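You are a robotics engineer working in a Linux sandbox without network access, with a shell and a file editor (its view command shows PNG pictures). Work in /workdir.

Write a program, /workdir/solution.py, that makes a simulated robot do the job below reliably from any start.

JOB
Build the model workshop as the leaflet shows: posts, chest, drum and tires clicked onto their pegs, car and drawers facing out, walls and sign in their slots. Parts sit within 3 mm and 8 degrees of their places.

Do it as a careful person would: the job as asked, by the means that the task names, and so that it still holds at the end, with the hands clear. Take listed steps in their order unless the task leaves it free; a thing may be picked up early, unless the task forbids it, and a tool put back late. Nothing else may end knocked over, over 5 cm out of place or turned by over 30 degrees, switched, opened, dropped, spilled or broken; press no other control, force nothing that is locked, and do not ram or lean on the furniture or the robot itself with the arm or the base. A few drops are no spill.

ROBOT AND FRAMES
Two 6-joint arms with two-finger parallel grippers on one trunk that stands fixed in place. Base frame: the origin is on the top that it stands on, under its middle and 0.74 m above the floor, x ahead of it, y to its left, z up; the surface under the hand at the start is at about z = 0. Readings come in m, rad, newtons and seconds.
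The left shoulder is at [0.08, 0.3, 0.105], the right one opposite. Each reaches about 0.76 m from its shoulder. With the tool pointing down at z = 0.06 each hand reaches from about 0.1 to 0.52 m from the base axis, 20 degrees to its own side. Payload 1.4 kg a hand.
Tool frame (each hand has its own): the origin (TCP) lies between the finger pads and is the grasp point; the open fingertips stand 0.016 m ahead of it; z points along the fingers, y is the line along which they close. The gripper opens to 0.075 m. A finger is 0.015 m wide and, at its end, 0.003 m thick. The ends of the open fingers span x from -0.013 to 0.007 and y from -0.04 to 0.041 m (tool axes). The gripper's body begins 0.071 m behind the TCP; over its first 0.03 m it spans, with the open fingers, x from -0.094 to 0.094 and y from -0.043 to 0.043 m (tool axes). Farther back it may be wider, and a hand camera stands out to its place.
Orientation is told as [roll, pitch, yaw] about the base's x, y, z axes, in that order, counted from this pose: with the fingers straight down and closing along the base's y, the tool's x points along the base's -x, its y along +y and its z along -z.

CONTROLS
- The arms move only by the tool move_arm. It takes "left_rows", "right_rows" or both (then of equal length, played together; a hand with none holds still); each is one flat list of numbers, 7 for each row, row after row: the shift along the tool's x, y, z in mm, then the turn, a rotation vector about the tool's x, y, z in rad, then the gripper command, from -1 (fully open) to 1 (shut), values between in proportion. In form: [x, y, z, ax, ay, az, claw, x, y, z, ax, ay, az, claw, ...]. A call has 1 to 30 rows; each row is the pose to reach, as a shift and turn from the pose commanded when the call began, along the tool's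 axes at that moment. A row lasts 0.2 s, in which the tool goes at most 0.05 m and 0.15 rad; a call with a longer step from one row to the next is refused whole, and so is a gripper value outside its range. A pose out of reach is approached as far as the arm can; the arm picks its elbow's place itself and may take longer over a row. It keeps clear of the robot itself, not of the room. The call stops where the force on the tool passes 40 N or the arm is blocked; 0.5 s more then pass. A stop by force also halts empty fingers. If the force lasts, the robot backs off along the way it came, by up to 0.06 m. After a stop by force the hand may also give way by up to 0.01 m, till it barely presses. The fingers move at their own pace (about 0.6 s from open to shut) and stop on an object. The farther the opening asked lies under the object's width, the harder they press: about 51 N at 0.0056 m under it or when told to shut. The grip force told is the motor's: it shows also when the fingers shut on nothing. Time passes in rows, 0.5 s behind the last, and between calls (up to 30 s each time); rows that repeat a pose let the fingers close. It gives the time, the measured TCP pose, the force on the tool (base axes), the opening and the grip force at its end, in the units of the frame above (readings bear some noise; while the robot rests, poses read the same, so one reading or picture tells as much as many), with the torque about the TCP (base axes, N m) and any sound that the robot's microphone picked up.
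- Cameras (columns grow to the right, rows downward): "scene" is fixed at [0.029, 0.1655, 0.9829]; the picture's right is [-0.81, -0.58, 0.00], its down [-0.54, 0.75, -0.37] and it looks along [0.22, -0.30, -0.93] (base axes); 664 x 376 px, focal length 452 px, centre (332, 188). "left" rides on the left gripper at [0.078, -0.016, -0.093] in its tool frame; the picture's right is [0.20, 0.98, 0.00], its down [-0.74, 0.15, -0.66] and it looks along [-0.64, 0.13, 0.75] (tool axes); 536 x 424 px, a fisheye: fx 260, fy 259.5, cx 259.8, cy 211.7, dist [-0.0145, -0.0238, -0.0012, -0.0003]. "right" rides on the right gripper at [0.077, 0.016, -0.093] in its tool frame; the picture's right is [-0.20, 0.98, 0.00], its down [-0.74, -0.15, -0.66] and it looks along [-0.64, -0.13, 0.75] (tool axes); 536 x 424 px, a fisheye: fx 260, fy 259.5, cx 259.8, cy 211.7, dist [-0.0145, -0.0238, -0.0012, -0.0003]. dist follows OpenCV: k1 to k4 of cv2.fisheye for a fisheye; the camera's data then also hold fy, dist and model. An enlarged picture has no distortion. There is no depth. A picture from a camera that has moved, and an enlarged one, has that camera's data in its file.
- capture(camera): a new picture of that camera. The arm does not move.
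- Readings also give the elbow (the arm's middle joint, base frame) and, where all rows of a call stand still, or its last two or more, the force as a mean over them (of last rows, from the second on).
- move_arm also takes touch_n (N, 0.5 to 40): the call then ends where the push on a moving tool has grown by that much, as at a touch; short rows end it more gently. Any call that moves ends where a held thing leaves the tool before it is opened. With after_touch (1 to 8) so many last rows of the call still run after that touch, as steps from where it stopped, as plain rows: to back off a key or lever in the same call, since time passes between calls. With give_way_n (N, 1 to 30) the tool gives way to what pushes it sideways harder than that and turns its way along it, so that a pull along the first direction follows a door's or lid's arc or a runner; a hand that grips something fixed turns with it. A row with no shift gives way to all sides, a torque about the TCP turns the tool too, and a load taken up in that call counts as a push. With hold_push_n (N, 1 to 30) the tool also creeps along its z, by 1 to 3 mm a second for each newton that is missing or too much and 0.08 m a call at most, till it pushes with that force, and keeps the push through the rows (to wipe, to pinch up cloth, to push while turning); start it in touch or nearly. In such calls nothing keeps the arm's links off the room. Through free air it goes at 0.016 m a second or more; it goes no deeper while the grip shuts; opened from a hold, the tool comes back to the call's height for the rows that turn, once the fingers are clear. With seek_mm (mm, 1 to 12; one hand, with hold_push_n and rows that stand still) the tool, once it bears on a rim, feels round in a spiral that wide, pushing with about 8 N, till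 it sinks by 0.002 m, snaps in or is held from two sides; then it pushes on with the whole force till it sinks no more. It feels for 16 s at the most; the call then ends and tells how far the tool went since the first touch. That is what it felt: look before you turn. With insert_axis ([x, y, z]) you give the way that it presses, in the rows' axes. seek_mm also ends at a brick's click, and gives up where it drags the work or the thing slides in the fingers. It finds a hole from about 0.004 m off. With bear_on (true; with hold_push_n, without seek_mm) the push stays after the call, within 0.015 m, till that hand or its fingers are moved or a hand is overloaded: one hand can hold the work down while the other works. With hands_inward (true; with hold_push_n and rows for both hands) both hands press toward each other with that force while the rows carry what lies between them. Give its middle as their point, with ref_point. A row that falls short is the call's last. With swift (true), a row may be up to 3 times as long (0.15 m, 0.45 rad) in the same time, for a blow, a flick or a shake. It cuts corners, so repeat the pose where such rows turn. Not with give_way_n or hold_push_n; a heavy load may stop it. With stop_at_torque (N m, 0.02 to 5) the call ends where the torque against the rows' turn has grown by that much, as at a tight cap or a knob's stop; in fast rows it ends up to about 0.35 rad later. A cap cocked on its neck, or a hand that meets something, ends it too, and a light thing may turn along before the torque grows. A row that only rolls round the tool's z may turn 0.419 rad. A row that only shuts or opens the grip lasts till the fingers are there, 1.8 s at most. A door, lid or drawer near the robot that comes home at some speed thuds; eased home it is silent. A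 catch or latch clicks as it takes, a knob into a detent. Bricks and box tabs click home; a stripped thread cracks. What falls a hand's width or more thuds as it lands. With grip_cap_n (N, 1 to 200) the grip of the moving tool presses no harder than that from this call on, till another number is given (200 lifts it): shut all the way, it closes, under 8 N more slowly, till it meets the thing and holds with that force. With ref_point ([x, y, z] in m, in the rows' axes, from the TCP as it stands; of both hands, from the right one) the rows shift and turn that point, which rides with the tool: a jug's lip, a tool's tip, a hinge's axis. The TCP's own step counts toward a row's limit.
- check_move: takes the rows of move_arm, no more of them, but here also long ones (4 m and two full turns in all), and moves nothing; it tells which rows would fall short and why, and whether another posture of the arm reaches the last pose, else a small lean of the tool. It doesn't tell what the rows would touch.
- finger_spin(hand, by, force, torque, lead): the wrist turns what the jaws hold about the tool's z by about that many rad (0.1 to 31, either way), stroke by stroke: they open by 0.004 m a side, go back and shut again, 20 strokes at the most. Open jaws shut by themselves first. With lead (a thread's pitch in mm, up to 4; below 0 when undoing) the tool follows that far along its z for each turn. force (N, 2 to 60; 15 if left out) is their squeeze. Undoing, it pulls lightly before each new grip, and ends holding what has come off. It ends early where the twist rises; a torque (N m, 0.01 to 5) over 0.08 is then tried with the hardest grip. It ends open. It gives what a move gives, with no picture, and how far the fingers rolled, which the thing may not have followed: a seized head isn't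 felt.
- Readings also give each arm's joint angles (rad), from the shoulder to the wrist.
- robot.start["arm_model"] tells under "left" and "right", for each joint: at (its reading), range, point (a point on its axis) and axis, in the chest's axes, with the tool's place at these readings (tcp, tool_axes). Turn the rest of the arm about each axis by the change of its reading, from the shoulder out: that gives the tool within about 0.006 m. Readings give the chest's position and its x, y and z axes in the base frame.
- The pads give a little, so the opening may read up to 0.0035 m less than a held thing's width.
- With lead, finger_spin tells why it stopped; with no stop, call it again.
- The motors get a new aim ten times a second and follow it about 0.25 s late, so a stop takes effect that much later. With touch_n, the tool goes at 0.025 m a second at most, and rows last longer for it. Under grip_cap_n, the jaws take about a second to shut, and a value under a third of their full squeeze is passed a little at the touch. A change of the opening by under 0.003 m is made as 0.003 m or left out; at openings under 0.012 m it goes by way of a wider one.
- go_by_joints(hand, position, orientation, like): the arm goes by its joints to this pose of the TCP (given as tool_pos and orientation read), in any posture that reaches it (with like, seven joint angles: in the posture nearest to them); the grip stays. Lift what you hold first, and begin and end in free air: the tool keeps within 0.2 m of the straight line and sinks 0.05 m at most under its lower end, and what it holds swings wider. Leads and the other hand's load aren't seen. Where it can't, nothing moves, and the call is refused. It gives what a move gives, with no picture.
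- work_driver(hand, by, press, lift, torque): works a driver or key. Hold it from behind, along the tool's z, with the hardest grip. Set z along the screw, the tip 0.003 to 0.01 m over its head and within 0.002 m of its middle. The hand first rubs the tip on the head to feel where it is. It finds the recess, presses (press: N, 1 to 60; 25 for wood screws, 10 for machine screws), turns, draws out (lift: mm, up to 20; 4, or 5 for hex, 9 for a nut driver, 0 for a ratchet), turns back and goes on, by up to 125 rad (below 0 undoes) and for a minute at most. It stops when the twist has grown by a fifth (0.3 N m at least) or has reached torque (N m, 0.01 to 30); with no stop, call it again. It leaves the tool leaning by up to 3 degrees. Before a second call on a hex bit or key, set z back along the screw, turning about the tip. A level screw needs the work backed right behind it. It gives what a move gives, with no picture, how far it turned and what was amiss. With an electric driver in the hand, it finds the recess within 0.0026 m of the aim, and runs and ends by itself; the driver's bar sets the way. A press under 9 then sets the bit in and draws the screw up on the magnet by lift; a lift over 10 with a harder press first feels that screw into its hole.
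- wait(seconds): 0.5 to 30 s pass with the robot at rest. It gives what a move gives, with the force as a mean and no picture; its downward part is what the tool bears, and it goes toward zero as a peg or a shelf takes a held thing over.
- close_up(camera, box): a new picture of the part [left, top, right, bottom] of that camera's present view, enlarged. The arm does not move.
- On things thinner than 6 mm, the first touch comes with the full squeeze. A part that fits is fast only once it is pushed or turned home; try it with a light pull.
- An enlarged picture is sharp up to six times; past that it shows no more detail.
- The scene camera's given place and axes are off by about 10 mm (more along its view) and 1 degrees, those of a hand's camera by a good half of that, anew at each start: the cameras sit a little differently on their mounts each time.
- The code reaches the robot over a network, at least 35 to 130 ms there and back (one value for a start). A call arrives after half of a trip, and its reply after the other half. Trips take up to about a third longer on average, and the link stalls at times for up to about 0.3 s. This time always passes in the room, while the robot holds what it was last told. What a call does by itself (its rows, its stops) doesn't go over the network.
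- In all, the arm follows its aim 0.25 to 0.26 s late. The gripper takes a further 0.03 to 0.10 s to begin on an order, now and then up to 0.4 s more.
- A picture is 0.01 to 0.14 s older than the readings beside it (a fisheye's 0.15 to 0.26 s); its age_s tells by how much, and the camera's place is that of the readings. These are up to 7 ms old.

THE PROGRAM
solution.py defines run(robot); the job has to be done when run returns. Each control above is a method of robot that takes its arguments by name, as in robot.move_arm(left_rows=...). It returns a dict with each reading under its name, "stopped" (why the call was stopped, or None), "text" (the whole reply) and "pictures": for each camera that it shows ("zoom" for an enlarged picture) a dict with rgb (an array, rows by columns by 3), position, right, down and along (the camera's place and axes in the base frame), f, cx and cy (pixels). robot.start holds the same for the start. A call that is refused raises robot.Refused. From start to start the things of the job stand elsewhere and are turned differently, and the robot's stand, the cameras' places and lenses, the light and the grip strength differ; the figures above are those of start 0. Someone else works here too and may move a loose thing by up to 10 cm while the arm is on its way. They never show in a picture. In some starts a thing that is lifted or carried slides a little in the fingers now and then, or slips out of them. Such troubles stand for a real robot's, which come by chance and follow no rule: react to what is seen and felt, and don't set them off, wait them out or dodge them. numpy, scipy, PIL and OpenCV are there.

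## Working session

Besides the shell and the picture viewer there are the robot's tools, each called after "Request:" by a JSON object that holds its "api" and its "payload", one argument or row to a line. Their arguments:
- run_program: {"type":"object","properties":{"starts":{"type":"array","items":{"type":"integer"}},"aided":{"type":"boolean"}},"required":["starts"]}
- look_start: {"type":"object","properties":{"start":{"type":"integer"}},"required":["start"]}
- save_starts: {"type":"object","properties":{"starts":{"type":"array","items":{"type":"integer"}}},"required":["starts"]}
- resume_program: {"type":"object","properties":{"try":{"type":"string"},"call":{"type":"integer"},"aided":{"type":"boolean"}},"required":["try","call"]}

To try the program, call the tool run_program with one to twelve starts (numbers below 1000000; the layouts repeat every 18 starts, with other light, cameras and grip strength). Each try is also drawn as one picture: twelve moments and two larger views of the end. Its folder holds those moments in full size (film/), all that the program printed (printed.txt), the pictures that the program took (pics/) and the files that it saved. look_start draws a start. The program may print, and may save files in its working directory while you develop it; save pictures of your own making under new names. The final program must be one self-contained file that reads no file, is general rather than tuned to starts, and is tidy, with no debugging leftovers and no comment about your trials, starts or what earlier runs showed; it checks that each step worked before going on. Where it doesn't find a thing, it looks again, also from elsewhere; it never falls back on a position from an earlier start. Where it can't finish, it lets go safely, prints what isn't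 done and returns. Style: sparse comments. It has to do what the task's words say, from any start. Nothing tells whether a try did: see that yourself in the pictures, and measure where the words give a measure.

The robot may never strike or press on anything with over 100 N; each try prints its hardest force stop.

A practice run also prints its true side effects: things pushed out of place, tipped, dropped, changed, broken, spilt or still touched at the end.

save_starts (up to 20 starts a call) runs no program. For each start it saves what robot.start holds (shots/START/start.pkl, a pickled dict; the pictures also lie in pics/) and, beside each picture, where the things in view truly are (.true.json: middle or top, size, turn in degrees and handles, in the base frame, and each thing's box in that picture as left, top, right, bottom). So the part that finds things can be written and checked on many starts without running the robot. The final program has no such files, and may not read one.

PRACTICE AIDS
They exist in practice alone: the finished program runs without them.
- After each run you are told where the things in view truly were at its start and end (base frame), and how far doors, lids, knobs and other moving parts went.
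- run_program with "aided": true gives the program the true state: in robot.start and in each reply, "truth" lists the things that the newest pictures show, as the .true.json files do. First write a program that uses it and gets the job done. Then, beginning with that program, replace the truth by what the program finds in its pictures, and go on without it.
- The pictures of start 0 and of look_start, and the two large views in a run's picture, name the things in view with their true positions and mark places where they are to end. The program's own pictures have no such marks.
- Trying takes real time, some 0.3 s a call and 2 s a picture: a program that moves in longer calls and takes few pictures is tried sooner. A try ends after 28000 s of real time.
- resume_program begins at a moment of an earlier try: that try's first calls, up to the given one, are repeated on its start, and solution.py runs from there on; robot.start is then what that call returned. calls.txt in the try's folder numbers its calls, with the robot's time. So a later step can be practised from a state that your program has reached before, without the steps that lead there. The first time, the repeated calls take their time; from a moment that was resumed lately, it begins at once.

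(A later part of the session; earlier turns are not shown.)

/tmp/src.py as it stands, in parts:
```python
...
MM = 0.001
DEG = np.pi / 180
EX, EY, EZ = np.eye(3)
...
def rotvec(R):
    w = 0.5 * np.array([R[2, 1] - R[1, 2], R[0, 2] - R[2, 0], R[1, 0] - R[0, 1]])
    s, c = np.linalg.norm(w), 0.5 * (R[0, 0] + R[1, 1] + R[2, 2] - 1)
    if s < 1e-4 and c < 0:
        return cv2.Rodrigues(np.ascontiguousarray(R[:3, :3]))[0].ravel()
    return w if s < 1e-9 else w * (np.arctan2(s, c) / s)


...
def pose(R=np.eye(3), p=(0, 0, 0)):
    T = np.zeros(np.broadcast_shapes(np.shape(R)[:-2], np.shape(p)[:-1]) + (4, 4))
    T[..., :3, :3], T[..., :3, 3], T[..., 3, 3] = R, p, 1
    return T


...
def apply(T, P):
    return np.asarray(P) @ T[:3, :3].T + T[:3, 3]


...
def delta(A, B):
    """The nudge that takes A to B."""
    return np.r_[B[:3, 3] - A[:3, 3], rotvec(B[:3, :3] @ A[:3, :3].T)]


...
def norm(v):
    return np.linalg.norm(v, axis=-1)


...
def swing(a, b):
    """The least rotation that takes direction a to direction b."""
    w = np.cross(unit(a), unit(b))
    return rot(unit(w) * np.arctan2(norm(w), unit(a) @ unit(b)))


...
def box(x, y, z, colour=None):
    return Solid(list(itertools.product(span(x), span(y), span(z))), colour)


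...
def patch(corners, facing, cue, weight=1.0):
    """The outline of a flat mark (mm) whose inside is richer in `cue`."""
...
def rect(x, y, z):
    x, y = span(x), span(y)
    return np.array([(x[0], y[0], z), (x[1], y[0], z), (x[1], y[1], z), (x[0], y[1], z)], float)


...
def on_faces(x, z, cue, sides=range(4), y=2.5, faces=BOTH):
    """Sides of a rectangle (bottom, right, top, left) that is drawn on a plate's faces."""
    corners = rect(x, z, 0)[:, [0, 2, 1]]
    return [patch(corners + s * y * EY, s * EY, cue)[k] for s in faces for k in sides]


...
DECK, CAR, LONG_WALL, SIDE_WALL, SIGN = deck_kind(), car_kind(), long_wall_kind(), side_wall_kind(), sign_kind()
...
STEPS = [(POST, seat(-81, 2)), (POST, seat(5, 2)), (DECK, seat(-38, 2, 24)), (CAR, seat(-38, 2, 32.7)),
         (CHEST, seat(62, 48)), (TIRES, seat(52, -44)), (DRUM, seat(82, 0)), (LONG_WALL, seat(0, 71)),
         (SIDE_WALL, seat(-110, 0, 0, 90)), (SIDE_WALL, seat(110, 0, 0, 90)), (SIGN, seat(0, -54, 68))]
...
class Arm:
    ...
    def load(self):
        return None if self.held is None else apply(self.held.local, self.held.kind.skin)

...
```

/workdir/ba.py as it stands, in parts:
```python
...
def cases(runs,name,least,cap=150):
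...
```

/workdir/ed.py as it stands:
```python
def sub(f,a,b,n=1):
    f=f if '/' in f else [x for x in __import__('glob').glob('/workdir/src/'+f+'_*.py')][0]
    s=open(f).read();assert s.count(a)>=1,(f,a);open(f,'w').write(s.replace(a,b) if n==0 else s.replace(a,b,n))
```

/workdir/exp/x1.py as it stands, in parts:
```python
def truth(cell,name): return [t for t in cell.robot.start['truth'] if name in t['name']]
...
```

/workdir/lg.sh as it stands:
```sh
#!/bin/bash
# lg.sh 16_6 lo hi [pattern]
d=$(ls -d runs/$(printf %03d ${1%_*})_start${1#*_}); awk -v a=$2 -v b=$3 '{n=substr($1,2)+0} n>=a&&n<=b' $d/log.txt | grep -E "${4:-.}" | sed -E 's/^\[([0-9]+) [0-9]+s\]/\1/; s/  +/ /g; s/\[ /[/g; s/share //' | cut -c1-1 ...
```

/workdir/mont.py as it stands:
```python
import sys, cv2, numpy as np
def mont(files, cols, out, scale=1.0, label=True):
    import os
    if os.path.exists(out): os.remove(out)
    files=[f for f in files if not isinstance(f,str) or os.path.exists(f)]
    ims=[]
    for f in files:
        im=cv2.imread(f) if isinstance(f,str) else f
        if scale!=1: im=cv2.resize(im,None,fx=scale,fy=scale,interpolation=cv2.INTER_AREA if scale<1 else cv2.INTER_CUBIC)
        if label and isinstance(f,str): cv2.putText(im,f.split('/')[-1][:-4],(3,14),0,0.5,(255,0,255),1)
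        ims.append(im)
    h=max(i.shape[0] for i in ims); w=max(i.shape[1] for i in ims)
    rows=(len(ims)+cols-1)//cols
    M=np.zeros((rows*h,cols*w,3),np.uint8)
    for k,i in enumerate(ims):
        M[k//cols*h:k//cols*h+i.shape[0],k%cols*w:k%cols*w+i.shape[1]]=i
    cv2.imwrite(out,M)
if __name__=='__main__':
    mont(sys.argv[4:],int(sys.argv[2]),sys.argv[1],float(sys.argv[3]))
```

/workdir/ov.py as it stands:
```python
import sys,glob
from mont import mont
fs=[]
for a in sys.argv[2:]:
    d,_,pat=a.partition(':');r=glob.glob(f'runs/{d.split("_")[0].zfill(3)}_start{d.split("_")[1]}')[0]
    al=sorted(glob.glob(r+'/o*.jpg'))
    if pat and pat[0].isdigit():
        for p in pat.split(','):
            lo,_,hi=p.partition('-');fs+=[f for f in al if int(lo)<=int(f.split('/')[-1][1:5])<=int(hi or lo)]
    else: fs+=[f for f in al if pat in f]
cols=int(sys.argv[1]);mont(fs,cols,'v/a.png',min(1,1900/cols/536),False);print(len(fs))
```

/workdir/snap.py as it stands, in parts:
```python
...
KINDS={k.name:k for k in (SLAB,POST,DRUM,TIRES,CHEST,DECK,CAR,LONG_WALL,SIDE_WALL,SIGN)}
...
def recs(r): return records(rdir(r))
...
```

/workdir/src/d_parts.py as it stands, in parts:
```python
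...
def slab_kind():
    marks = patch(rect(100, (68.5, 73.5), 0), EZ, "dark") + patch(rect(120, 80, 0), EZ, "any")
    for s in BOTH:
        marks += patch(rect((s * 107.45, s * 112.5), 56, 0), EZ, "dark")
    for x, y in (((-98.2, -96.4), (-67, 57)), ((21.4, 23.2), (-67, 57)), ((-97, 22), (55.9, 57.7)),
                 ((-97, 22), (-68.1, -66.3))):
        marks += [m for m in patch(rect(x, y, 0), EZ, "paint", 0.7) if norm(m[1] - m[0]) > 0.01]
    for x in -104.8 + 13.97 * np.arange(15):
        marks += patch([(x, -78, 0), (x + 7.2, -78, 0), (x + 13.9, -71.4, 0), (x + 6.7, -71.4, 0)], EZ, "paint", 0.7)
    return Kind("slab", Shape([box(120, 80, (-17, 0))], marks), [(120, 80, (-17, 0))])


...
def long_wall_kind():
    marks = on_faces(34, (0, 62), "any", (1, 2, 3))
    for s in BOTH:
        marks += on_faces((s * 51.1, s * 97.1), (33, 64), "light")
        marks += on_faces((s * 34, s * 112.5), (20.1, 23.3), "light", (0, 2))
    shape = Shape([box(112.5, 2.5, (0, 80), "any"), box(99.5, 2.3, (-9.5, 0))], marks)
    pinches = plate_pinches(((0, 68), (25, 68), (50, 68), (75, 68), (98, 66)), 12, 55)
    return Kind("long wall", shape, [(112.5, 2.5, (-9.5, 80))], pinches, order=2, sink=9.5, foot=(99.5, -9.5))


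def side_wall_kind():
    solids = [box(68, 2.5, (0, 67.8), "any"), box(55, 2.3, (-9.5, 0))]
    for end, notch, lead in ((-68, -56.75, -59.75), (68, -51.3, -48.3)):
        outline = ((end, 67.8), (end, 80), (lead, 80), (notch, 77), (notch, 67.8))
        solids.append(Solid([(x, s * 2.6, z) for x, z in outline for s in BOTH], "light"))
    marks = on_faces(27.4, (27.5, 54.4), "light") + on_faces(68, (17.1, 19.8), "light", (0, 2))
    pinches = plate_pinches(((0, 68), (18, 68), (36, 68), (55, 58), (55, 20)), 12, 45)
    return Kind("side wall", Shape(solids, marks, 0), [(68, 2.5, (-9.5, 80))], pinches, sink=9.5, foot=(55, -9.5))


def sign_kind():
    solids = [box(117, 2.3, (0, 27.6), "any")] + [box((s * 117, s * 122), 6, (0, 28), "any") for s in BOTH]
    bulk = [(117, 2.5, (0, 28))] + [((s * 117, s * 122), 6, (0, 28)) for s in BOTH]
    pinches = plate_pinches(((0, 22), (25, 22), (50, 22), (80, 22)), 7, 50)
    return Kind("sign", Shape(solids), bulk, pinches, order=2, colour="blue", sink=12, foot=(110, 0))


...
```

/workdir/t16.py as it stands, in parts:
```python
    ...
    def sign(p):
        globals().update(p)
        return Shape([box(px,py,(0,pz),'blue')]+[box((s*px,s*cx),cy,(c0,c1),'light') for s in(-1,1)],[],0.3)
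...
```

```bash
cd /workdir && cat > /tmp/a.py <<'E'
from snap import *
for n in range(590,600):
    for t in recs('16_9')[n][2].get('truth',[]):
        if 'long' in t['name'] or 'slab' in t['name']: print(n,t)
E
./py /tmp/a.py | head -6; ./lg.sh 16_9 560 660 'miss|gauge|witness|slab|light|eased'
```

```text
590 {'name': 'workshop floor slab', 'centre': [0.293, 0.024, 0.013], 'size': [0.24, 0.16, 0.023], 'yaw': -90.0, 'tilt': 0, 'foot_top_z': [0.002, 0.025]}
590 {'name': 'long brick wall', 'centre': [0.363, 0.023, 0.066], 'size': [0.225, 0.005, 0.09], 'yaw': -90.0, 'tilt': 0, 'foot_top_z': [0.02, 0.111]}
591 {'name': 'workshop floor slab', 'centre': [0.293, 0.024, 0.013], 'size': [0.24, 0.16, 0.023], 'yaw': -90.0, 'tilt': 0, 'foot_top_z': [0.002, 0.025]}
591 {'name': 'long brick wall', 'centre': [0.363, 0.023, 0.066], 'size': [0.225, 0.005, 0.09], 'yaw': -90.0, 'tilt': 0, 'foot_top_z': [0.021, 0.111]}
592 {'name': 'workshop floor slab', 'centre': [0.293, 0.024, 0.013], 'size': [0.24, 0.16, 0.023], 'yaw': -90.0, 'tilt': 0, 'foot_top_z': [0.002, 0.025]}
592 {'name': 'long brick wall', 'centre': [0.363, 0.023, 0.066], 'size': [0.225, 0.005, 0.09], 'yaw': -90.0, 'tilt': 0, 'foot_top_z': [0.021, 0.111]}
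561 gauge long wall 0.73 n 291 [-0.04 0.03 0.19 0.3 -0.37 -0.1 ]
562 slab 0.96 n 631 [0.79 0.42 1.09 0.01 -0.37 0.13]
563 slab 0.99 n 404 [-1.84 -0.13 -0.01 -0.08 0.24 -0.21]
563 witness long wall 0.96 n 541 [1.98 -2.49 -0.44 -1.21 -1.22 0.09]
563 miss [1.44 -2.11 10.43 1.43 -2.9 12.6 ] [-0.63 -0.62 -0.23] [2.4 -2.6 0.1]
570 gauge long wall 0.68 n 274 [-0.1 -1.07 0.22 1.31 -1.14 -0.24]
571 slab 0.96 n 611 [-1.39 -0.87 -0.55 0.09 0.04 -0.23]
572 slab 1.00 n 352 [-0.44 0.74 0.53 -0.16 0.19 0.02]
572 witness long wall 0.96 n 538 [1.8 -2.34 0.43 -1.26 -1.22 0.03]
572 miss [1.25 -1.52 11.72 1.25 -0.74 11.67] [-0.05 0.01 0.22] [-1.8 1.5 -1.8]
576 gauge long wall 0.69 n 277 [-0.53 -0.54 0.14 1.17 -1.18 -0.08]
577 slab 0.96 n 609 [-0.34 -0.64 0.14 -0.02 0.02 -0.11]
578 slab 1.00 n 336 [0.15 1.35 0.41 -0.15 0.12 0.11]
578 witness long wall 0.97 n 532 [1.9 -2.19 -0.05 -1.18 -1.2 0.08]
578 miss [0.92 -0.32 11.18 0.92 -0.16 11.26] [0.02 -0.02 0.05] [-2.6 2.4 -2.2]
584 gauge long wall 0.69 n 278 [-0.12 -0.78 0.38 1.24 -1.43 -0.28]
585 slab 0.97 n 607 [0.58 0.43 0.23 -0.06 -0.02 0.16]
586 slab 1.00 n 340 [-0.45 0.89 0.2 -0.1 0.14 -0.06]
586 witness long wall 0.96 n 531 [1.99 -2.27 0.25 -1.27 -1.3 0.14]
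586 miss [-0.51 0.84 10.83 -0.51 0.78 10.89] [0.04 -0.02 -0.02] [1.6 -2.2 1.2]
592 gauge long wall 0.69 n 275 [-0.3 -0.47 -0.43 1.24 -1.2 -0.02]
593 slab 0.97 n 609 [0.24 0.34 -0.34 0.06 0.03 0.02]
594 slab 1.00 n 338 [-0.65 0.61 0.5 -0.11 0.14 -0.05]
594 witness long wall 0.96 n 532 [1.89 -2.2 -0.01 -1.21 -1.21 0.09]
594 miss [-0.51 0.75 11.68 -0.51 -0.41 11.54] [-0.1 0.04 -0.33] [-1.9 3.1 -1.9]
600 light
600 miss [1.08 -0.16 7.83 1.08 0.47 7.91] [0.18 -0.02 0.18] [1.2 -1.4 6.5]
600 miss [1.08 -0.16 7.83 1.08 0.47 7.91] [0.18 -0.02 0.18] [1.2 -1.4 6.5]
602 gauge long wall 0.69 n 278 [-0.25 -0.94 0.37 1.29 -1.07 -0.3 ]
603 slab 0.97 n 605 [0.68 0.64 -0.05 -0.01 0.05 0.16]
603 miss [-2.09 2.79 13.27 -2.12 2.95 9.65] [1.45 1.04 0.03] [-3.1 2.5 -2.1]
605 gauge long wall 0.73 n 293 [-0.09 -0.03 0.01 0.08 -0.08 0.08]
606 slab 0.97 n 707 [-1.67 -1.11 -0.07 0.01 -0.2 -0.32]
607 slab 0.99 n 403 [0.02 1.08 0.65 -0.12 0.25 0.06]
607 witness long wall 0.96 n 548 [2.04 -2.33 0.05 -1.35 -1.33 0.16]
607 miss [3.41 -4.67 11.28 3.35 -2.99 16. ] [-0.95 -1.36 0.47] [-1.3 3.5 -2.3]
612 gauge long wall 0.68 n 273 [-0.54 -0.66 -0.05 1.34 -1.19 -0.19]
613 slab 0.97 n 598 [1.61 0.89 0.24 -0.02 0.11 0.28]
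614 slab 1.00 n 342 [-1.21 0.22 0.37 -0.08 0.17 -0.2 ]
614 witness long wall 0.96 n 531 [1.91 -2.06 0.29 -1.25 -1.21 0.14]
614 miss [-1.44 2.02 11.8 -1.44 1.53 11.67] [-0.04 0.04 -0.14] [-1.7 -0.1 -1.4]
622 gauge long wall 0.69 n 276 [-0.01 -0.62 0.12 1.12 -1.3 -0.09]
623 slab 0.97 n 606 [-0.51 -0.14 0.19 -0.03 0.01 -0.07]
624 slab 1.00 n 331 [-0.83 0.29 0.27 -0.1 0.13 -0.12]
624 witness long wall 0.97 n 534 [1.96 -2.28 -0.03 -1.2 -1.25 0.14]
624 miss [0.4 -0.66 10.1 0.4 -0.26 10.24] [-0.03 -0.04 0.12] [-1.2 0.9 -1.8]
629 gauge long wall 0.68 n 274 [-0.6 -0.67 0.21 1.19 -1.19 -0.17]
630 slab 0.96 n 611 [-0.54 -0.6 0.23 -0.01 -0.03 -0.14]
631 slab 1.00 n 335 [-0.3 0.9 0.01 -0.09 0.19 0.03]
631 witness long wall 0.96 n 534 [1.88 -2.24 0.24 -1.22 -1.23 0.1 ]
631 miss [0.8 -0.74 10.23 0.79 -0.3 11.15] [0.1 -0.26 0.13] [3.1 -2.2 0.5]
640 gauge long wall 0.69 n 277 [-0.24 -0.78 0.47 1.25 -1.29 -0.04]
641 slab 0.96 n 604 [0.15 -0.14 -0.17 -0. -0.02 0.02]
642 slab 1.00 n 335 [-0.41 1.06 0.14 -0.07 0.2 -0. ]
642 witness long wall 0.97 n 532 [1.93 -2.28 0.24 -1.29 -1.26 0.13]
642 miss [0.05 0.7 10.58 0.05 0.49 10.78] [0.16 -0.06 -0.06] [-1.6 1.6 -1.7]
643 light
643 miss [0.37 0.57 6.95 0.37 0.13 7.17] [-0.06 -0.06 -0.13] [2.2 -2.8 7. ]
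644 miss [0.77 -3.16 -0.28 0.73 -2.06 -4.35] [0.13 1.17 0.32] [1.9 -3.3 4.3]
648 gauge long wall 0.68 n 281 [-0.79 -0.55 -0.44 1.18 0.46 -0.21]
649 slab 0.97 n 594 [-0.62 -0.17 -0.32 0.06 0.07 0.01]
650 slab 1.00 n 356 [0.11 0.99 0.51 -0.24 0.05 -0.05]
650 witness long wall 0.95 n 495 [1.83 -2.11 -0.22 -1.04 -1.03 0.1 ]
650 eased
650 miss [1.61 -1.28 -0.94 1.54 -1.28 4.52] [-0.26 -1.57 -0. ] [1.1 0. -0.1]
654 gauge long wall 0.69 n 285 [-0.51 -0.95 -0.07 0.79 -1.1 -0.23]
655 slab 0.97 n 584 [-0.05 -0.11 0.42 -0.22 0.11 0.05]
656 slab 1.00 n 353 [0.1 1.06 0.09 -0.06 -0.04 -0.08]
656 witness long wall 0.96 n 487 [1.89 -1.95 -0.27 -0.85 -1.01 0.08]
656 eased
656 miss [0.84 -1.29 -0.88 0.84 -1.21 -0.47] [-0.27 -0.12 0.02] [3.3 -2.7 0.9]
659 gauge long wall 0.69 n 282 [-0.69 -0.7 -0.11 0.83 -1.01 -0.05]
660 slab 0.97 n 580 [-0.7 -0.69 -0.17 0.01 0.03 -0.09]
```

```bash
cd /workdir && ./py ov.py 2 16_9:592-594
```

```text
4
```

View /workdir/v/a.png

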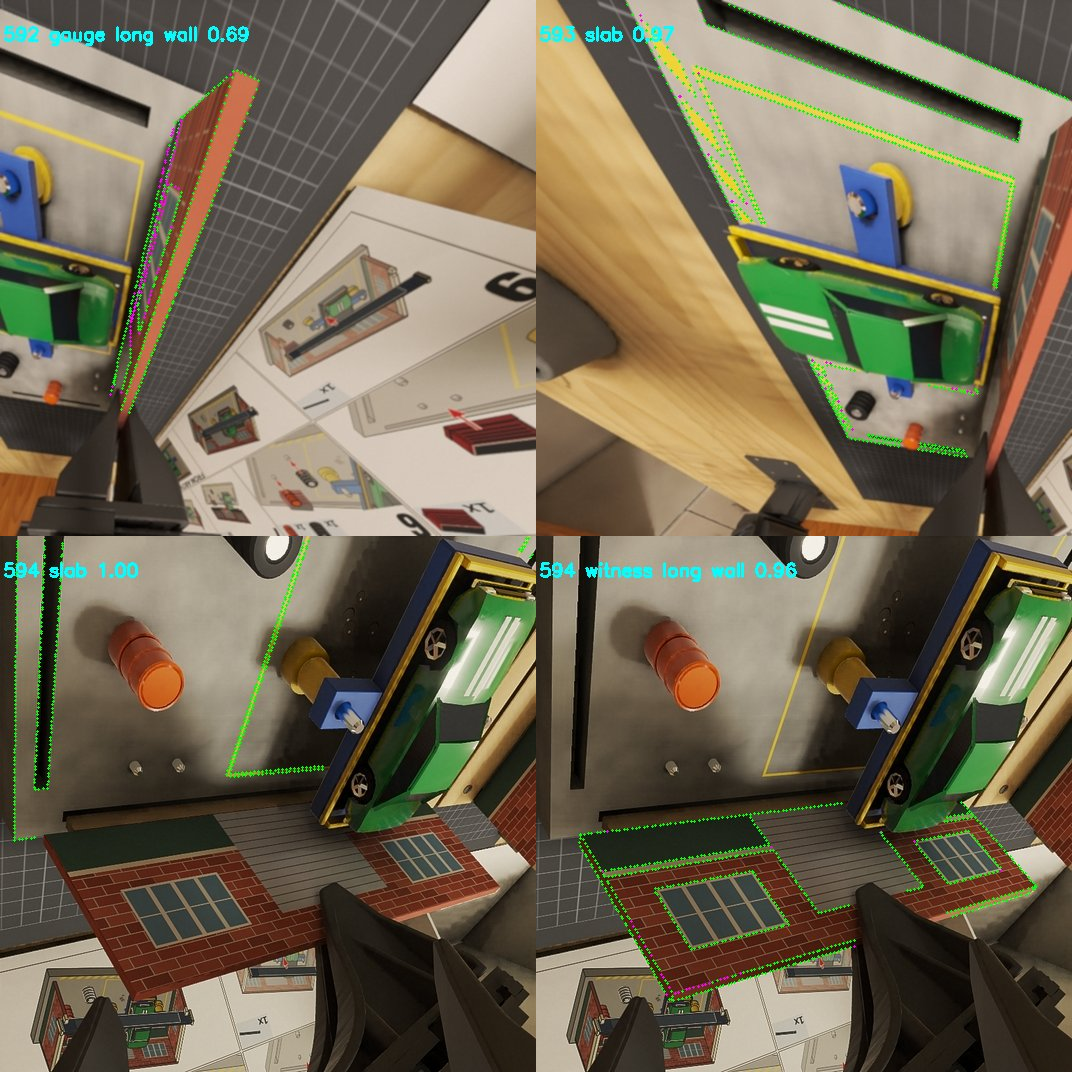

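```bash
cd /workdir && sed -n 1,30p ba.py; cat rep.py; cat mksnap.py
```

```text
from snap import *
import collections
def cases(runs,name,least,cap=150):
    out=[]
    for d in sorted(glob.glob(f'runs/{runs}*')):
        best={}
        for c in pickle.load(open(d+'/cases.pkl','rb')):
            if c['kind']==name and c['share']>least and c['share']>best.get(c['n'],dict(share=0))['share']: best[c['n']]=c
        prev=[]
        for c in best.values():
            eye=apply(inv(c['found']),c['cam'][:3,3])
            if all(norm(eye-p)>0.006 for p in prev): out.append((d,c));prev.append(eye)
    rng=np.random.default_rng(0);return [out[i] for i in rng.permutation(len(out))[:cap]]
def load_case(d,c):
    v=View(picfile(d,c['n']),c['cam']);v.width=c['width'];v.arm=type('A',(),dict(mount=c['mount']))
    return v,hand_screens(v)+[(KINDS[k].shape,T,MM) for k,T in c['others']]
if __name__=='__main__':
  for name in sys.argv[2:]:
    kind=KINDS[name];keys={};rows=[];shares=[]
    for d,c in cases(sys.argv[1],name,0.85 if kind is SLAB else 0.5):
        v,scr=load_case(d,c);eye=apply(inv(c['found']),v.eye)
        if kind in WALLS and abs(unit(eye-kind.shape.centre)[1])<0.3: continue
        f=fit(kind.shape,c['found'],spread(3,1.5),[v],scr,(5,5))
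        if not f.contours: continue
        shares.append(f.share);k=f.contours[0];A,B,O,cue,w,rim=kind.shape.edges(apply(inv(f.T),v.eye))
        k2=Contour(kind.shape,f.T,v,scr,4.0);k2.scan(6);goal,sure=k2.peaks(np.zeros(len(k2.uv)),3 if kind is CAR else 2);J=k2.slopes(f.T);G=J[:,:3]@f.T[:3,:3]
        W=k2.weight*sure/(1+(goal/(3 if kind is CAR else 1.5))**2)**2;E=collections.defaultdict(lambda:np.zeros(len(W)))
        for e in set(k2.edge):
            i=np.flatnonzero(k2.edge==e);t=norm(k2.local[i]-A[e])/norm(B[e]-A[e])
            for P,share in((A[e],1-t),(B[e],t)):
from dev import *
def records(d):
    return pickle.load(open(d+'/rec.pkl','rb'))
import json
import functools
@functools.cache
def picmap(d):
    calls=[int(l.split()[0]) for l in open(d+'/calls.txt') if l.split()[-1] in('capture','close_up')]
    files=sorted((f for f in glob.glob(d+'/pics/*.png') if '/000_' not in f),key=lambda f:int(f.split('/')[-1].split('_')[0]))
    if len(calls)!=len(files): print('pics',len(calls),len(files))
    return dict(zip(calls,files))
def picfile(d,n):
    f=picmap(d)[n];p=json.load(open(f[:-3]+'json'));p['rgb']=cv2.imread(f)[:,:,::-1].copy();return p
def withpics(d,n,r):
    r=dict(r);r['pictures']={k:dict(p,rgb=cv2.imread(picmap(d)[n] if n else f'{d}/pics/000_{k}.png')[:,:,::-1].copy()) for k,p in r['pictures'].items()};return r
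class End(BaseException): pass
class Replay:
    class Refused(Exception): pass
    replay=1
    def __init__(s,d,stop=None): s.d=d;s.R=records(d);s.n=0;s.start=withpics(d,0,s.R[0][2]);s.stop=stop or len(s.R)-1
    def __getattr__(s,name):
        def f(**k):
            if s.n>=s.stop: raise End()
            s.n+=1;nm,k0,r=s.R[s.n]
            if nm!=name: print('DIVERGED at',s.n,nm,name);raise End()
            return withpics(s.d,s.n,r)
        return f
def saved(d):
    V={}
    for name,x in pickle.load(open(d+'/views.pkl','rb')).items():
        p=picfile(d,x['n']);v=View(p,x['T']);v.__dict__.update(q=x['q'],width=x['width'],hand=x['hand'],mount=x['mount'])
        v.arm=type('A',(),dict(mount=x['mount'],hand=x['hand']))
        V[name]=v
    return V
def calviews(st):
    V=saved(f'runs/010_start{st}');C,slab=pickle.load(open('cal4.pkl','rb'))[st]
    for v in V.values():
        off,mount,dr=C[v.hand];v.T=dr@forward(v.hand,v.q+off)@mount;v.arm.mount=mount
    t=json.load(open(glob.glob(f'shots/{st}/pics/*scene*.true.json')[0]))['things']
    return V,slab,t
def bgr(v): return (np.clip(v.rgb,0,1)[:,:,::-1]*255).astype(np.uint8).copy()
def sheet(ims,cols,out='v/a.png',size=None):
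    if size: ims=[cv2.resize(i,(size,int(size*i.shape[0]/i.shape[1])),interpolation=cv2.INTER_AREA) for i in ims]
    h=max(i.shape[0] for i in ims);w=max(i.shape[1] for i in ims);S=np.zeros((h*((len(ims)-1)//cols+1),w*cols,3),np.uint8)
    for k,i in enumerate(ims): S[k//cols*h:k//cols*h+i.shape[0],k%cols*w:k%cols*w+i.shape[1]]=i
    cv2.imwrite(out,S)
def ortho(v,F,xr,yr,res,grid=10):
    x,y=np.meshgrid(np.arange(*xr,res),np.arange(yr[1],yr[0],-res))
    uv=v.project(apply(F,np.stack([x,y,0*x],-1)*MM)).astype(np.float32)-0.5
    im=cv2.remap(bgr(v),uv,None,cv2.INTER_CUBIC)
    if grid:
      for g in range(-300,300,grid):
        if xr[0]<=g<xr[1]: k=int(round((g-xr[0])/res));im[::5,k]=(0,255,255);cv2.putText(im,str(g),(k+1,10),0,0.35,(255,255,0))
        if yr[0]<g<=yr[1]: k=int(round((yr[1]-g)/res));im[k,::5]=(0,255,255);cv2.putText(im,str(g),(0,k-1),0,0.35,(255,255,0))
    return im
import sys,io,contextlib
from rep import *
import dev
exec(open('/workdir/src/z_debug.py').read(),dev.__dict__)
for d in sys.argv[1:]:
    dev.SNAPS.clear()
    with contextlib.redirect_stdout(io.StringIO()) as o:
        try: dev.run(Replay(d))
        except End: pass
    print(d,len(dev.SNAPS),max(dev.SNAPS),o.getvalue()[-80:]);pickle.dump(dev.SNAPS,open(d+'/snaps.pkl','wb'))
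```

```bash
cd /workdir && cat > w1.py <<'E'
from ba import *
def triples(runs):
    out=[]
    for d in sorted(glob.glob(f'runs/{runs}*')):
        C=collections.defaultdict(dict);r=f'{int(d[5:8])}_{d.split("start")[1]}'
        for c in pickle.load(open(d+'/cases.pkl','rb')): C[c['n']][c['kind']]=c
        for n in sorted(C):
            for name in ('long wall','side wall','sign'):
                if name in C[n] and 'slab' in C.get(n+1,{}) and len(C.get(n+2,{}))==2 and C[n]['width']<0.008:
                    g,s,w,ws=C[n][name],C[n+1]['slab'],C[n+2][name],C[n+2]['slab']
                    ts=truth(r,n+2,{'long wall':'long','side wall':'notched','sign':'sign'}[name]);mid=apply(w['found'],KINDS[name].shape.centre)
                    t=min(ts,key=lambda t:norm(t['centre']-mid)) if ts else None
                    kind=KINDS[name];X=inv(s['found'])@w['found']
                    seat=min([se@f for k,se in STEPS if k is kind for f in kind.turns],key=lambda se:norm(delta(se,X)*[1,1,1,.05,.05,.05]))
                    out.append(dict(d=d,r=r,n=n,kind=kind,g=g,s=s,w=w,ws=ws,t=t,seat=seat,tool=g['cam']@inv(g['mount'])))
    return out
def feet(x,X):
    off=inv(x['seat'])@X;return (apply(off,x['kind'].feet)-x['kind'].feet)/MM,rotvec(off)/DEG
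if __name__=='__main__':
  for x in triples('016'):
    if x['kind'] is SIGN or not x['t'] or x['t']['centre'][2]>0.0565: continue
    S=x['s']['found'];L=inv(x['tool'])@x['w']['found']
    Lp=pose(swing(L[:3,1],EY*np.sign(L[1,1])))@L;Lp[1,3]=0
    o=[]
    for T in (x['tool']@Lp,x['g']['found'],x['w']['found']):
        f,r=feet(x,inv(S)@T);o.append(f'x{f[0,0]:5.1f} y{f[0,1]:5.1f}{f[1,1]:5.1f} z{f[0,2]:5.1f}{f[1,2]:5.1f} r{r[0]:5.1f}')
    print(x['r'],x['n'],x['kind'].name[:1],round(x['t']['centre'][2]*1000),x['t']['tilt'],'pad',o[0][7:18],o[0][-6:],'| g',o[1],'| w',o[2])
E
./py w1.py
```

```text
Traceback (most recent call last):
  File "/workdir/w1.py", line 20, in <module>
    for x in triples('016'):
             ~~~~~~~^^^^^^^
  File "/workdir/w1.py", line 9, in triples
    if name in C[n] and 'slab' in C.get(n+1,{}) and len(C.get(n+2,{}))==2 and C[n]['width']<0.008:
                                                                              ~~~~^^^^^^^^^
KeyError: 'width'
```

```bash
cd /workdir && sed -i "s/C\[n\]\['width'\]/C[n][name]['width']/" w1.py && ./py w1.py
```

```text
16_0 582 l 53 0 pad y -0.5  0.2 r  0.0 | g x -0.9 y  0.2  0.2 z -0.2 -1.4 r  0.4 | w x  0.3 y -0.7 -0.8 z -0.9 -0.3 r  0.0
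16_0 621 s 53 0 pad y -0.4 -0.6 r -0.4 | g x  2.4 y  1.1  0.3 z  0.3  1.7 r  0.5 | w x  0.1 y -0.0 -0.1 z  0.7  0.1 r  0.2
16_0 721 s 53 0 pad y  0.2  1.4 r  0.4 | g x -0.2 y  0.1  0.9 z -1.1 -3.9 r  0.3 | w x -0.2 y  0.5  0.7 z -0.1 -0.7 r  0.1
16_1 570 l 53 1 pad y  0.1 -0.7 r -0.2 | g x -0.7 y  0.1 -0.2 z  2.2 -0.9 r  0.1 | w x  0.6 y  2.0  0.7 z -3.8 -4.6 r -0.2
16_6 1016 l 55 1 pad y -1.6 -0.3 r -0.7 | g x  0.5 y -0.6 -0.5 z  2.6  0.7 r -0.4 | w x  0.8 y  0.3  0.0 z -3.4 -3.2 r -1.1
16_6 1070 s 53 0 pad y  0.2  0.3 r  0.2 | g x  2.5 y  1.3  1.0 z  0.0  1.9 r  0.9 | w x  0.3 y -0.1  0.2 z  0.4 -0.3 r  0.1
16_7 732 l 54 0 pad y  1.0  0.2 r  0.3 | g x -0.1 y  0.5  0.5 z  0.5 -0.1 r  0.5 | w x  0.1 y -1.4 -1.2 z -1.0  0.5 r -0.2
16_7 1072 s 53 0 pad y  0.9 -0.1 r  0.4 | g x -1.1 y  1.2  0.6 z -0.9 -1.1 r  0.6 | w x  0.5 y -0.2 -0.1 z  0.3  0.4 r  0.1
16_9 648 l 56 1 pad y  0.8  0.6 r  0.1 | g x -0.4 y  1.2  0.8 z  1.1  3.0 r  0.8 | w x  1.6 y -1.3 -1.3 z -0.9  4.5 r -0.3
16_9 654 l 54 0 pad y  1.2  0.6 r  0.2 | g x -1.2 y  0.9  0.7 z  1.2 -1.9 r  0.6 | w x  0.8 y -1.3 -1.2 z -0.9 -0.5 r -0.3
16_9 659 l 55 0 pad y  1.3  0.8 r  0.4 | g x -1.3 y  1.1  0.8 z  2.9 -0.7 r  0.7 | w x  0.8 y -1.4 -1.3 z  1.0  1.0 r -0.2
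16_9 710 l 55 1 pad y  0.5  0.6 r  0.4 | g x -0.3 y  0.7  0.8 z  0.1  2.1 r  1.0 | w x  1.6 y -1.8 -1.3 z -1.5  3.2 r  0.0
16_9 716 l 55 0 pad y  1.2  0.6 r -0.1 | g x -0.3 y  1.1  0.8 z  1.2  0.3 r  0.3 | w x  1.5 y -1.2 -1.2 z -0.4  1.2 r -0.6
16_9 721 l 55 0 pad y  1.4  0.6 r  0.3 | g x -0.9 y  1.1  0.8 z  2.3  0.2 r  0.8 | w x  1.0 y -1.3 -1.3 z  0.8  1.6 r -0.2
16_9 778 l 56 1 pad y  0.7  0.6 r  0.4 | g x  0.1 y  0.4  0.9 z -1.1  3.4 r  1.0 | w x  1.7 y -1.8 -1.3 z -1.6  4.3 r -0.0
16_9 784 l 54 0 pad y  1.2  0.6 r -0.1 | g x -0.1 y  0.9  0.7 z  0.5 -0.7 r  0.3 | w x  1.5 y -1.2 -1.3 z -0.8  0.4 r -0.5
16_9 790 l 54 0 pad y  1.3  0.7 r  0.3 | g x -0.6 y  0.8  0.7 z  1.0 -0.4 r  0.5 | w x  1.1 y -1.2 -1.2 z -1.0 -0.1 r -0.2
16_9 856 l 53 0 pad y  0.8 -0.2 r  0.3 | g x -0.9 y  0.3  0.3 z  0.3 -0.2 r  0.6 | w x -0.3 y -1.3 -1.2 z -0.7  0.5 r -0.2
16_9 946 s 54 0 pad y -0.9 -1.5 r -0.1 | g x  0.1 y -0.9 -1.0 z  0.1 -0.6 r -0.4 | w x  0.2 y  0.9  0.6 z  0.2 -0.1 r  0.2
```

```bash
cd /workdir && cp -r src bak/src_016 && python3 - <<'E'
from ed import sub
sub('d','patch(rect(100, (68.5, 73.5), 0), EZ, "dark")','patch(rect(100.1, (68.36, 73.63), 0), EZ, "dark")')
sub('d','rect((s * 107.45, s * 112.5), 56, 0)','rect((s * 107.37, s * 112.6), 56.1, 0)')
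sub('d','on_faces((s * 51.1, s * 97.1), (33, 64), "light")','on_faces((s * 51.4, s * 97), (33.2, 63.6), "light")')
sub('d','(20.1, 23.3)','(20.35, 23.2)')
sub('d','on_faces(27.4, (27.5, 54.4), "light") + on_faces(68, (17.1, 19.8)','on_faces(27.4, (27.65, 54.4), "light") + on_faces(68, (17.2, 19.7)')
sub('d','box((s * 117, s * 122), 6, (0, 28), "any")','box((s * 117, s * 122), 5.8, (0, 27.75), "any")')
sub('/workdir/w1.py',"""                if name in C[n] and 'slab' in C.get(n+1,{}) and len(C.get(n+2,{}))==2 and C[n][name]['width']<0.008:
                    g,s,w,ws=C[n][name],C[n+1]['slab'],C[n+2][name],C[n+2]['slab']
                    ts=truth(r,n+2,""","""                if name in C[n] and 'slab' in C[n]:
                    w,ws=C[n][name],C[n]['slab'];s=C[n-1]['slab'];g=next(C[k][name] for k in range(n-2,n-6,-1) if name in C.get(k,{}))
                    ts=truth(r,n,""")
E
./py w1.py | wc -l; ./lg.sh 16_2 660 712 'miss|gauge|witness|slab|light|eased'; ./lg.sh 16_7 940 970 'miss|gauge|witness|slab|light|eased'
```

```text
19
662 gauge long wall 0.76 n 316 [0.14 -0.14 -0.22 -0.07 0.01 -0.08]
663 slab 0.88 n 434 [-0.95 -0.62 -0.04 0.07 -0.11 -0.17]
663 miss [0.14 -0.84 11.91 0.14 -0.24 12.13] [0.17 -0.06 0.17] [-0.3 0.7 -1.8]
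664 light
664 miss [-0.68 -1.14 -0.1 -0.68 -0.18 -1.07] [0.28 0.28 0.27] [0.7 -2. 5.6]
666 gauge long wall 0.70 n 290 [-0.65 -0. -0.28 -0.2 -0.03 0.02]
667 slab 0.87 n 441 [0.11 0.29 -0.04 0.05 0.07 0. ]
667 eased
667 miss [-0.82 -0.58 0.41 -0.83 -0.12 -0.1 ] [-0.23 0.15 0.13] [-1.3 3.7 1.1]
672 slab 0.85 n 448 [-0.09 -0.53 0.29 -0.06 -0.07 -0.05]
684 gauge side wall 0.89 n 275 [0.23 0.41 0.6 0.23 0. -0.06]
685 slab 0.99 n 672 [-0.21 0.25 0.1 -0.41 0.44 0.1 ]
685 miss [-7.76 0.42 22.26 -7.76 0.3 21.24] [-0.12 0.53 -0.06] [-0.4 0.3 1.2]
690 gauge side wall 0.87 n 270 [-0.08 0.15 0.3 0.04 0.01 -0.15]
691 slab 0.99 n 623 [-0.03 -0.07 0.45 -0.07 -0.11 -0.01]
692 slab 1.00 n 50 [0.59 0.73 -0.93 0.69 -0.15 0.13]
692 miss [-3.21 -0.12 11.05 -3.21 0.02 11.32] [-0.32 -0.14 0.07] [0.6 0.5 -1.5]
698 gauge side wall 0.86 n 265 [-0.13 0.01 0.43 0.06 0.07 -0.02]
699 slab 0.99 n 618 [-0. -0.22 -0.55 0.04 0.03 0.03]
700 slab 0.96 n 65 [-0.28 1.72 -0.09 0.7 -0.21 0.24]
700 miss [0.02 -0.19 10.85 0.01 -0.49 10.58] [0.09 0.14 -0.16] [0.7 1. 0.2]
701 light
701 miss [-0.47 0.09 -3.07 -0.48 0.95 -2.77] [0.25 -0.16 0.45] [0.9 -2.7 5.5]
704 gauge side wall 0.87 n 273 [-0.02 -0.09 -0.33 0.03 1.67 -0.03]
705 slab 0.99 n 602 [0.58 0.44 -0.16 0.02 -0.01 0.06]
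705 eased
705 miss [-1.7 -0.15 1.34 -1.75 -0.39 -1.97] [-0.05 1.73 -0.13] [-3. 1.4 -0.7]
709 gauge side wall 0.87 n 278 [-0.08 -0.19 0.07 -0.05 0.03 0.04]
710 slab 0.99 n 600 [-0.31 -0.19 0.65 -0.07 0.01 0.01]
710 eased
710 miss [-0.92 -0.21 0.2 -0.92 -0.37 -0.08] [0.03 0.15 -0.08] [-0.1 1.3 -2.7]
940 gauge side wall 0.76 n 194 [-2.4 0.12 1.77 -0.09 1.38 -0.2 ]
941 slab 0.88 n 227 [0.41 0.55 -0.29 0.02 0.03 0.08]
941 miss [-1.06 -0.95 9.39 -1.09 -0.51 12.2 ] [-0.11 -1.46 0.23] [-3.1 1.4 -0.3]
951 light
951 miss [-1.35 -0.12 -1.02 -1.35 -0.44 -1.1 ] [-0.29 0.04 -0.17] [4. -2.3 5.6]
951 miss [-1.35 -0.12 -1.02 -1.35 -0.44 -1.1 ] [-0.29 0.04 -0.17] [4. -2.3 5.6]
955 gauge side wall 0.63 n 120 [0.33 0.09 0.19 0.07 -0.18 -0.12]
956 slab 0.58 n 201 [0.84 2.36 0.36 0.03 -0.04 0.3 ]
957 slab 0.76 n 106 [0.99 -1.12 -1.47 0.54 0.14 0.16]
957 eased
957 miss [0.4 0.57 1.81 0.38 0.32 0.11] [-0.13 0.88 -0.13] [-1.2 -1.5 0.5]
961 gauge side wall 0.64 n 124 [0.14 -0.16 0.46 0.14 0.02 -0. ]
962 slab 0.59 n 203 [-0.17 3.18 1.06 -0.41 -0.18 0.08]
963 slab 0.63 n 112 [0.07 2.29 1.01 0.03 -0.26 0.56]
963 eased
963 miss [-3.1 1.01 -2.19 -3.1 0.33 -2.1 ] [0.58 -0.05 -0.35] [-2. 0.6 -0.2]
967 gauge side wall 0.64 n 133 [-0.21 0.24 0.12 -0.05 0.45 -0.05]
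968 slab 0.59 n 201 [0.28 2.02 0.65 -0.43 0.05 -0.36]
969 slab 0.79 n 108 [0.45 1.37 0.57 -0.14 0.05 -0.01]
969 eased
969 miss [-2.93 0.54 0.37 -2.93 0.34 0.76] [0.02 -0.21 -0.1 ] [2.9 -3. -0.8]
969 miss [-2.93 0.54 0.37 -2.93 0.34 0.76] [0.02 -0.21 -0.1 ] [2.9 -3. -0.8]
```

```bash
cd /workdir && ./py ov.py 4 16_7:961-963 16_2:700 16_6:745-747
```

```text
4
```

View /workdir/v/a.png

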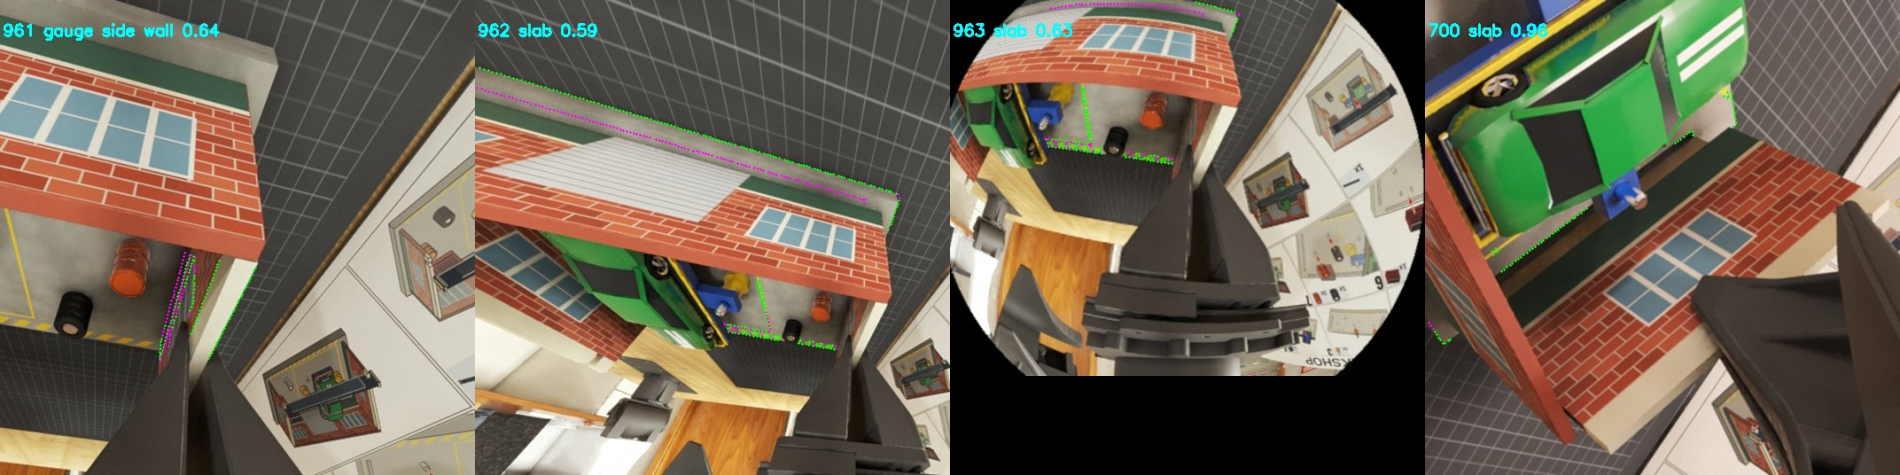

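```bash
cd /workdir && ./lg.sh 16_1 655 800 'miss|gauge|witness|slab|light|eased|===' | cut -c1-110; ./py ov.py 4 16_1:760-773
```

```text
662 gauge side wall 0.94 n 310 [-0.24 0.3 0.5 0.32 0.32 -0.17]
663 slab 0.97 n 645 [0.32 0.01 0.51 -0.12 -0.08 0.1 ]
664 slab 0.88 n 159 [0.84 4.47 0.27 0.65 -0.1 -0.04]
664 witness side wall 0.91 n 309 [4.11 -0.89 -0.09 0.15 -1.04 0.24]
664 miss [3.77 -1.84 8.99 3.76 -1.3 10.33] [-0.1 -0.7 0.28] [2.1 -2. 0.3]
673 gauge side wall 0.95 n 328 [2.74 0.93 -0.5 0.17 1.02 0.23]
674 slab 0.98 n 662 [-0.02 -0.21 -0.33 0.08 0.13 -0.01]
675 slab 0.88 n 134 [1.21 3.16 1.2 0.46 -0.19 0.08]
675 witness side wall 0.90 n 323 [3.2 -1.26 -1.07 0.02 -0.77 0.17]
675 miss [-1.39 -0.14 10.73 -1.39 -0.41 10.42] [0.11 0.16 -0.14] [0.5 -0.5 -0.7]
684 gauge side wall 0.95 n 325 [2.53 1.46 -1.5 0.06 0.9 0.22]
685 slab 0.98 n 675 [0.46 0.82 -0.02 -0.01 -0.01 0.09]
686 slab 0.93 n 140 [-0.94 -0.66 -0.52 0.28 0.15 0.12]
686 witness side wall 0.91 n 325 [0.24 0.47 1.64 0.54 -0.74 0.07]
686 miss [-2.75 2.11 13.85 -2.75 1.83 13.41] [0.72 0.23 -0.15] [-1.4 0.6 -1.3]
690 gauge side wall 0.95 n 305 [-0.77 -0.05 1.45 0.48 0.44 -0.02]
691 slab 0.97 n 650 [-0.41 -0.51 0.49 -0.12 0.01 0.05]
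692 slab 0.90 n 162 [0.79 4.41 0.14 0.72 -0.22 -0.18]
692 witness side wall 0.91 n 315 [4.08 -0.77 -0.3 0.19 -0.9 0.28]
692 miss [3.75 -1.23 8.32 3.75 -0.72 8.74] [-0.46 -0.22 0.26] [1.5 -0.8 -0.1]
700 light
700 miss [0.02 0.74 7.1 0.02 0.6 7.45] [0.34 -0.18 -0.07] [0.8 -1.5 5.4]
700 miss [0.02 0.74 7.1 0.02 0.6 7.45] [0.34 -0.18 -0.07] [0.8 -1.5 5.4]
702 gauge side wall 0.95 n 327 [3.05 1.15 -0.42 0.26 0.98 0.36]
703 slab 0.98 n 674 [0.17 0.24 -0.43 0.13 -0.03 -0.12]
703 miss [-3.11 2.58 13.47 -3.12 1.86 12.59] [0.21 0.46 -0.38] [-1.5 2.4 -2.6]
705 gauge side wall 0.94 n 307 [-0.05 0.1 0.3 0.07 0.03 -0.01]
706 slab 0.98 n 649 [-0.35 -0.17 -0.07 -0.03 0.06 -0.01]
707 slab 0.94 n 166 [-0.48 0.36 -0.9 0.31 0.04 0.18]
707 witness side wall 0.91 n 323 [0.56 0.47 1.31 0.46 -0.71 0.04]
707 miss [-4.36 1.28 14.15 -4.36 1.19 14.31] [0.59 -0.08 -0.05] [2.4 -2.1 0. ]
714 gauge side wall 0.92 n 300 [-0.3 -0.13 1.1 0.39 0.57 -0.04]
715 slab 0.98 n 652 [0.36 0.12 0.36 -0.03 -0.09 0.08]
716 slab 0.93 n 164 [-1. 0.53 -1.44 0.36 0.11 0.09]
716 witness side wall 0.91 n 318 [0.44 0.76 1.98 0.54 -0.64 0.1 ]
716 miss [0.94 -0.22 11.71 0.94 -0.26 11.97] [0.13 -0.14 -0.02] [0.1 -1.4 0.7]
722 gauge side wall 0.94 n 304 [-0.06 0.19 1.64 0.48 0.62 -0.02]
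723 slab 0.98 n 648 [0.04 0.04 0. -0.03 0.06 0.02]
724 slab 0.90 n 161 [0.5 4.47 0.38 0.71 -0.09 -0.19]
724 witness side wall 0.93 n 325 [4.05 -0.76 -0.47 0.29 -0.95 0.31]
724 miss [3.83 -1.53 9.35 3.83 -1.3 9.89] [-0.23 -0.28 0.12] [0.9 -0.8 0.2]
733 gauge side wall 0.95 n 324 [2.74 1.03 -0.33 0.42 1.05 0.34]
734 slab 0.98 n 659 [-0.82 -0.38 -0.41 0.09 0.03 -0.22]
735 slab 0.89 n 156 [1.41 4.25 0.97 0.56 -0.13 0.08]
735 witness side wall 0.92 n 328 [4.11 -0.91 -0.71 0.16 -0.88 0.29]
735 miss [-0.41 -0.05 10.52 -0.41 -0.06 10.44] [-0.2 0.04 -0. ] [2. -0.7 0.2]
736 light
736 miss [-0.88 0.08 6.03 -0.88 0.1 6.16] [-0.02 -0.06 0.01] [1.5 -2.5 5.7]
737 miss [-4.03 -3.75 9.84 -4.5 -2.88 -0.28] [1.43 5.28 0.39] [2.8 1.6 9. ]
737 miss [-4.03 -3.75 9.84 -4.5 -2.88 -0.28] [1.43 5.28 0.39] [2.8 1.6 9. ]
739 gauge side wall 0.92 n 320 [2.26 1.04 -2.79 -0.4 5.97 0.38]
740 slab 0.98 n 644 [-0.89 -1.73 0.44 -0.34 0.23 -0.01]
740 miss [-11.88 -0.86 19.46 -13.8 -0.18 -0.98] [1.98 10.72 0.17] [-0.1 3.1 -0.1]
746 gauge side wall 0.90 n 290 [-0.23 -0.13 -0.15 0.06 0.82 -0.17]
747 slab 0.98 n 678 [1.44 1.52 -0.23 0.21 -0.37 -0.06]
748 slab 0.90 n 161 [-0.58 0.73 -1.15 0.4 0.15 0.25]
748 witness side wall 0.94 n 325 [0.33 0.29 1.54 0.3 -0.69 0.05]
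748 miss [-2.68 -1.07 15.39 -2.68 -0.79 15.59] [-0.2 -0.11 0.15] [-1. 0.7 -0.2]
758 gauge side wall 0.93 n 301 [-0.13 0.47 1.64 0.72 0.89 0.01]
759 slab 0.98 n 665 [0.23 -0.32 0.36 -0.07 -0.02 0.06]
760 slab 0.88 n 157 [0.73 4.7 0.24 0.78 -0.07 -0.03]
760 witness side wall 0.92 n 315 [4.36 -0.99 -0.52 0.14 -1.22 0.24]
760 miss [3.14 -2.07 8.59 3.13 -2.15 9.01] [-0.39 -0.22 -0.04] [1.8 -1.4 0.5]
770 gauge side wall 0.95 n 326 [2.64 0.92 -0.39 0.28 1.39 0.2 ]
771 slab 0.98 n 683 [-0.38 0.01 -0.29 0.02 0.08 -0.03]
772 slab 0.86 n 131 [1.38 3.52 1.22 0.69 -0.02 0.07]
772 witness side wall 0.91 n 320 [3.75 -1.32 -0.58 0.18 -1.21 0.17]
772 miss [-0.25 0.05 10.76 -0.26 -0.25 10.49] [0.15 0.14 -0.16] [-0.5 1. -1.8]
773 light
773 miss [-1.27 -0.57 5.76 -1.27 -0.87 5.28] [0.14 0.25 -0.16] [2.3 -2.5 6.9]
773 miss [-1.27 -0.57 5.76 -1.27 -0.87 5.28] [0.14 0.25 -0.16] [2.3 -2.5 6.9]
775 gauge side wall 0.94 n 325 [2.14 1.82 -1.6 0.28 1.75 0.14]
776 slab 0.98 n 663 [0. 0.16 -0.3 -0.01 0.05 0.01]
776 miss [-5.15 0.78 15.29 -5.23 -0.1 11.42] [-0.05 2.01 -0.46] [-1.2 1.3 -1.3]
779 gauge side wall 0.89 n 286 [-0.57 -0.19 -0.19 -0.24 -0.33 0.03]
780 slab 0.98 n 654 [0.92 0.02 0.7 -0.09 -0.04 0.22]
781 slab 0.89 n 154 [-1.39 0.63 -1.5 0.55 0.09 0.01]
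781 witness side wall 0.92 n 318 [0.25 0.3 1.5 0.33 -0.61 0.1 ]
781 miss [-2.35 -1.03 13.16 -2.36 -0.98 14.83] [0.25 -0.87 0.03] [2.3 -2.5 -0.7]
789 gauge side wall 0.95 n 308 [0.28 0.14 1.41 0.61 1.09 -0.04]
790 slab 0.98 n 660 [-0.84 -0.28 -0.04 0.04 -0.1 -0.28]
791 slab 0.90 n 160 [0.99 4.82 0.33 0.84 0. 0.03]
791 witness side wall 0.93 n 318 [4.52 -0.93 -0.09 0.27 -1.4 0.26]
791 miss [2.37 -1.14 8.73 2.37 -0.76 9.31] [-0.29 -0.3 0.2 ] [-0.3 0.2 -1.7]
794 gauge side wall 0.94 n 321 [2.99 1.06 -0.31 0.28 1.34 0.25]
795 slab 0.98 n 675 [0.03 0.34 -0.6 0.08 0.05 -0.03]
796 slab 0.88 n 142 [1.05 3.99 1.17 0.7 0. 0.12]
796 witness side wall 0.90 n 315 [4.16 -1.25 -0.7 0.17 -1.23 0.24]
796 miss [0.08 -0.35 10.2 0.08 -0.29 10.13] [0.1 0.04 0.03] [-0.3 0.1 -0.9]
797 light
797 miss [-1.71 -1.63 6.51 -1.71 -1.61 6.22] [-0.02 0.15 0.01] [2.2 -2.6 6.6]
798 miss [-0.24 -0.7 0.7 -0.24 -0.4 1.76] [0.8 -0.55 0.16] [0.4 -3.7 8.1]
6
```

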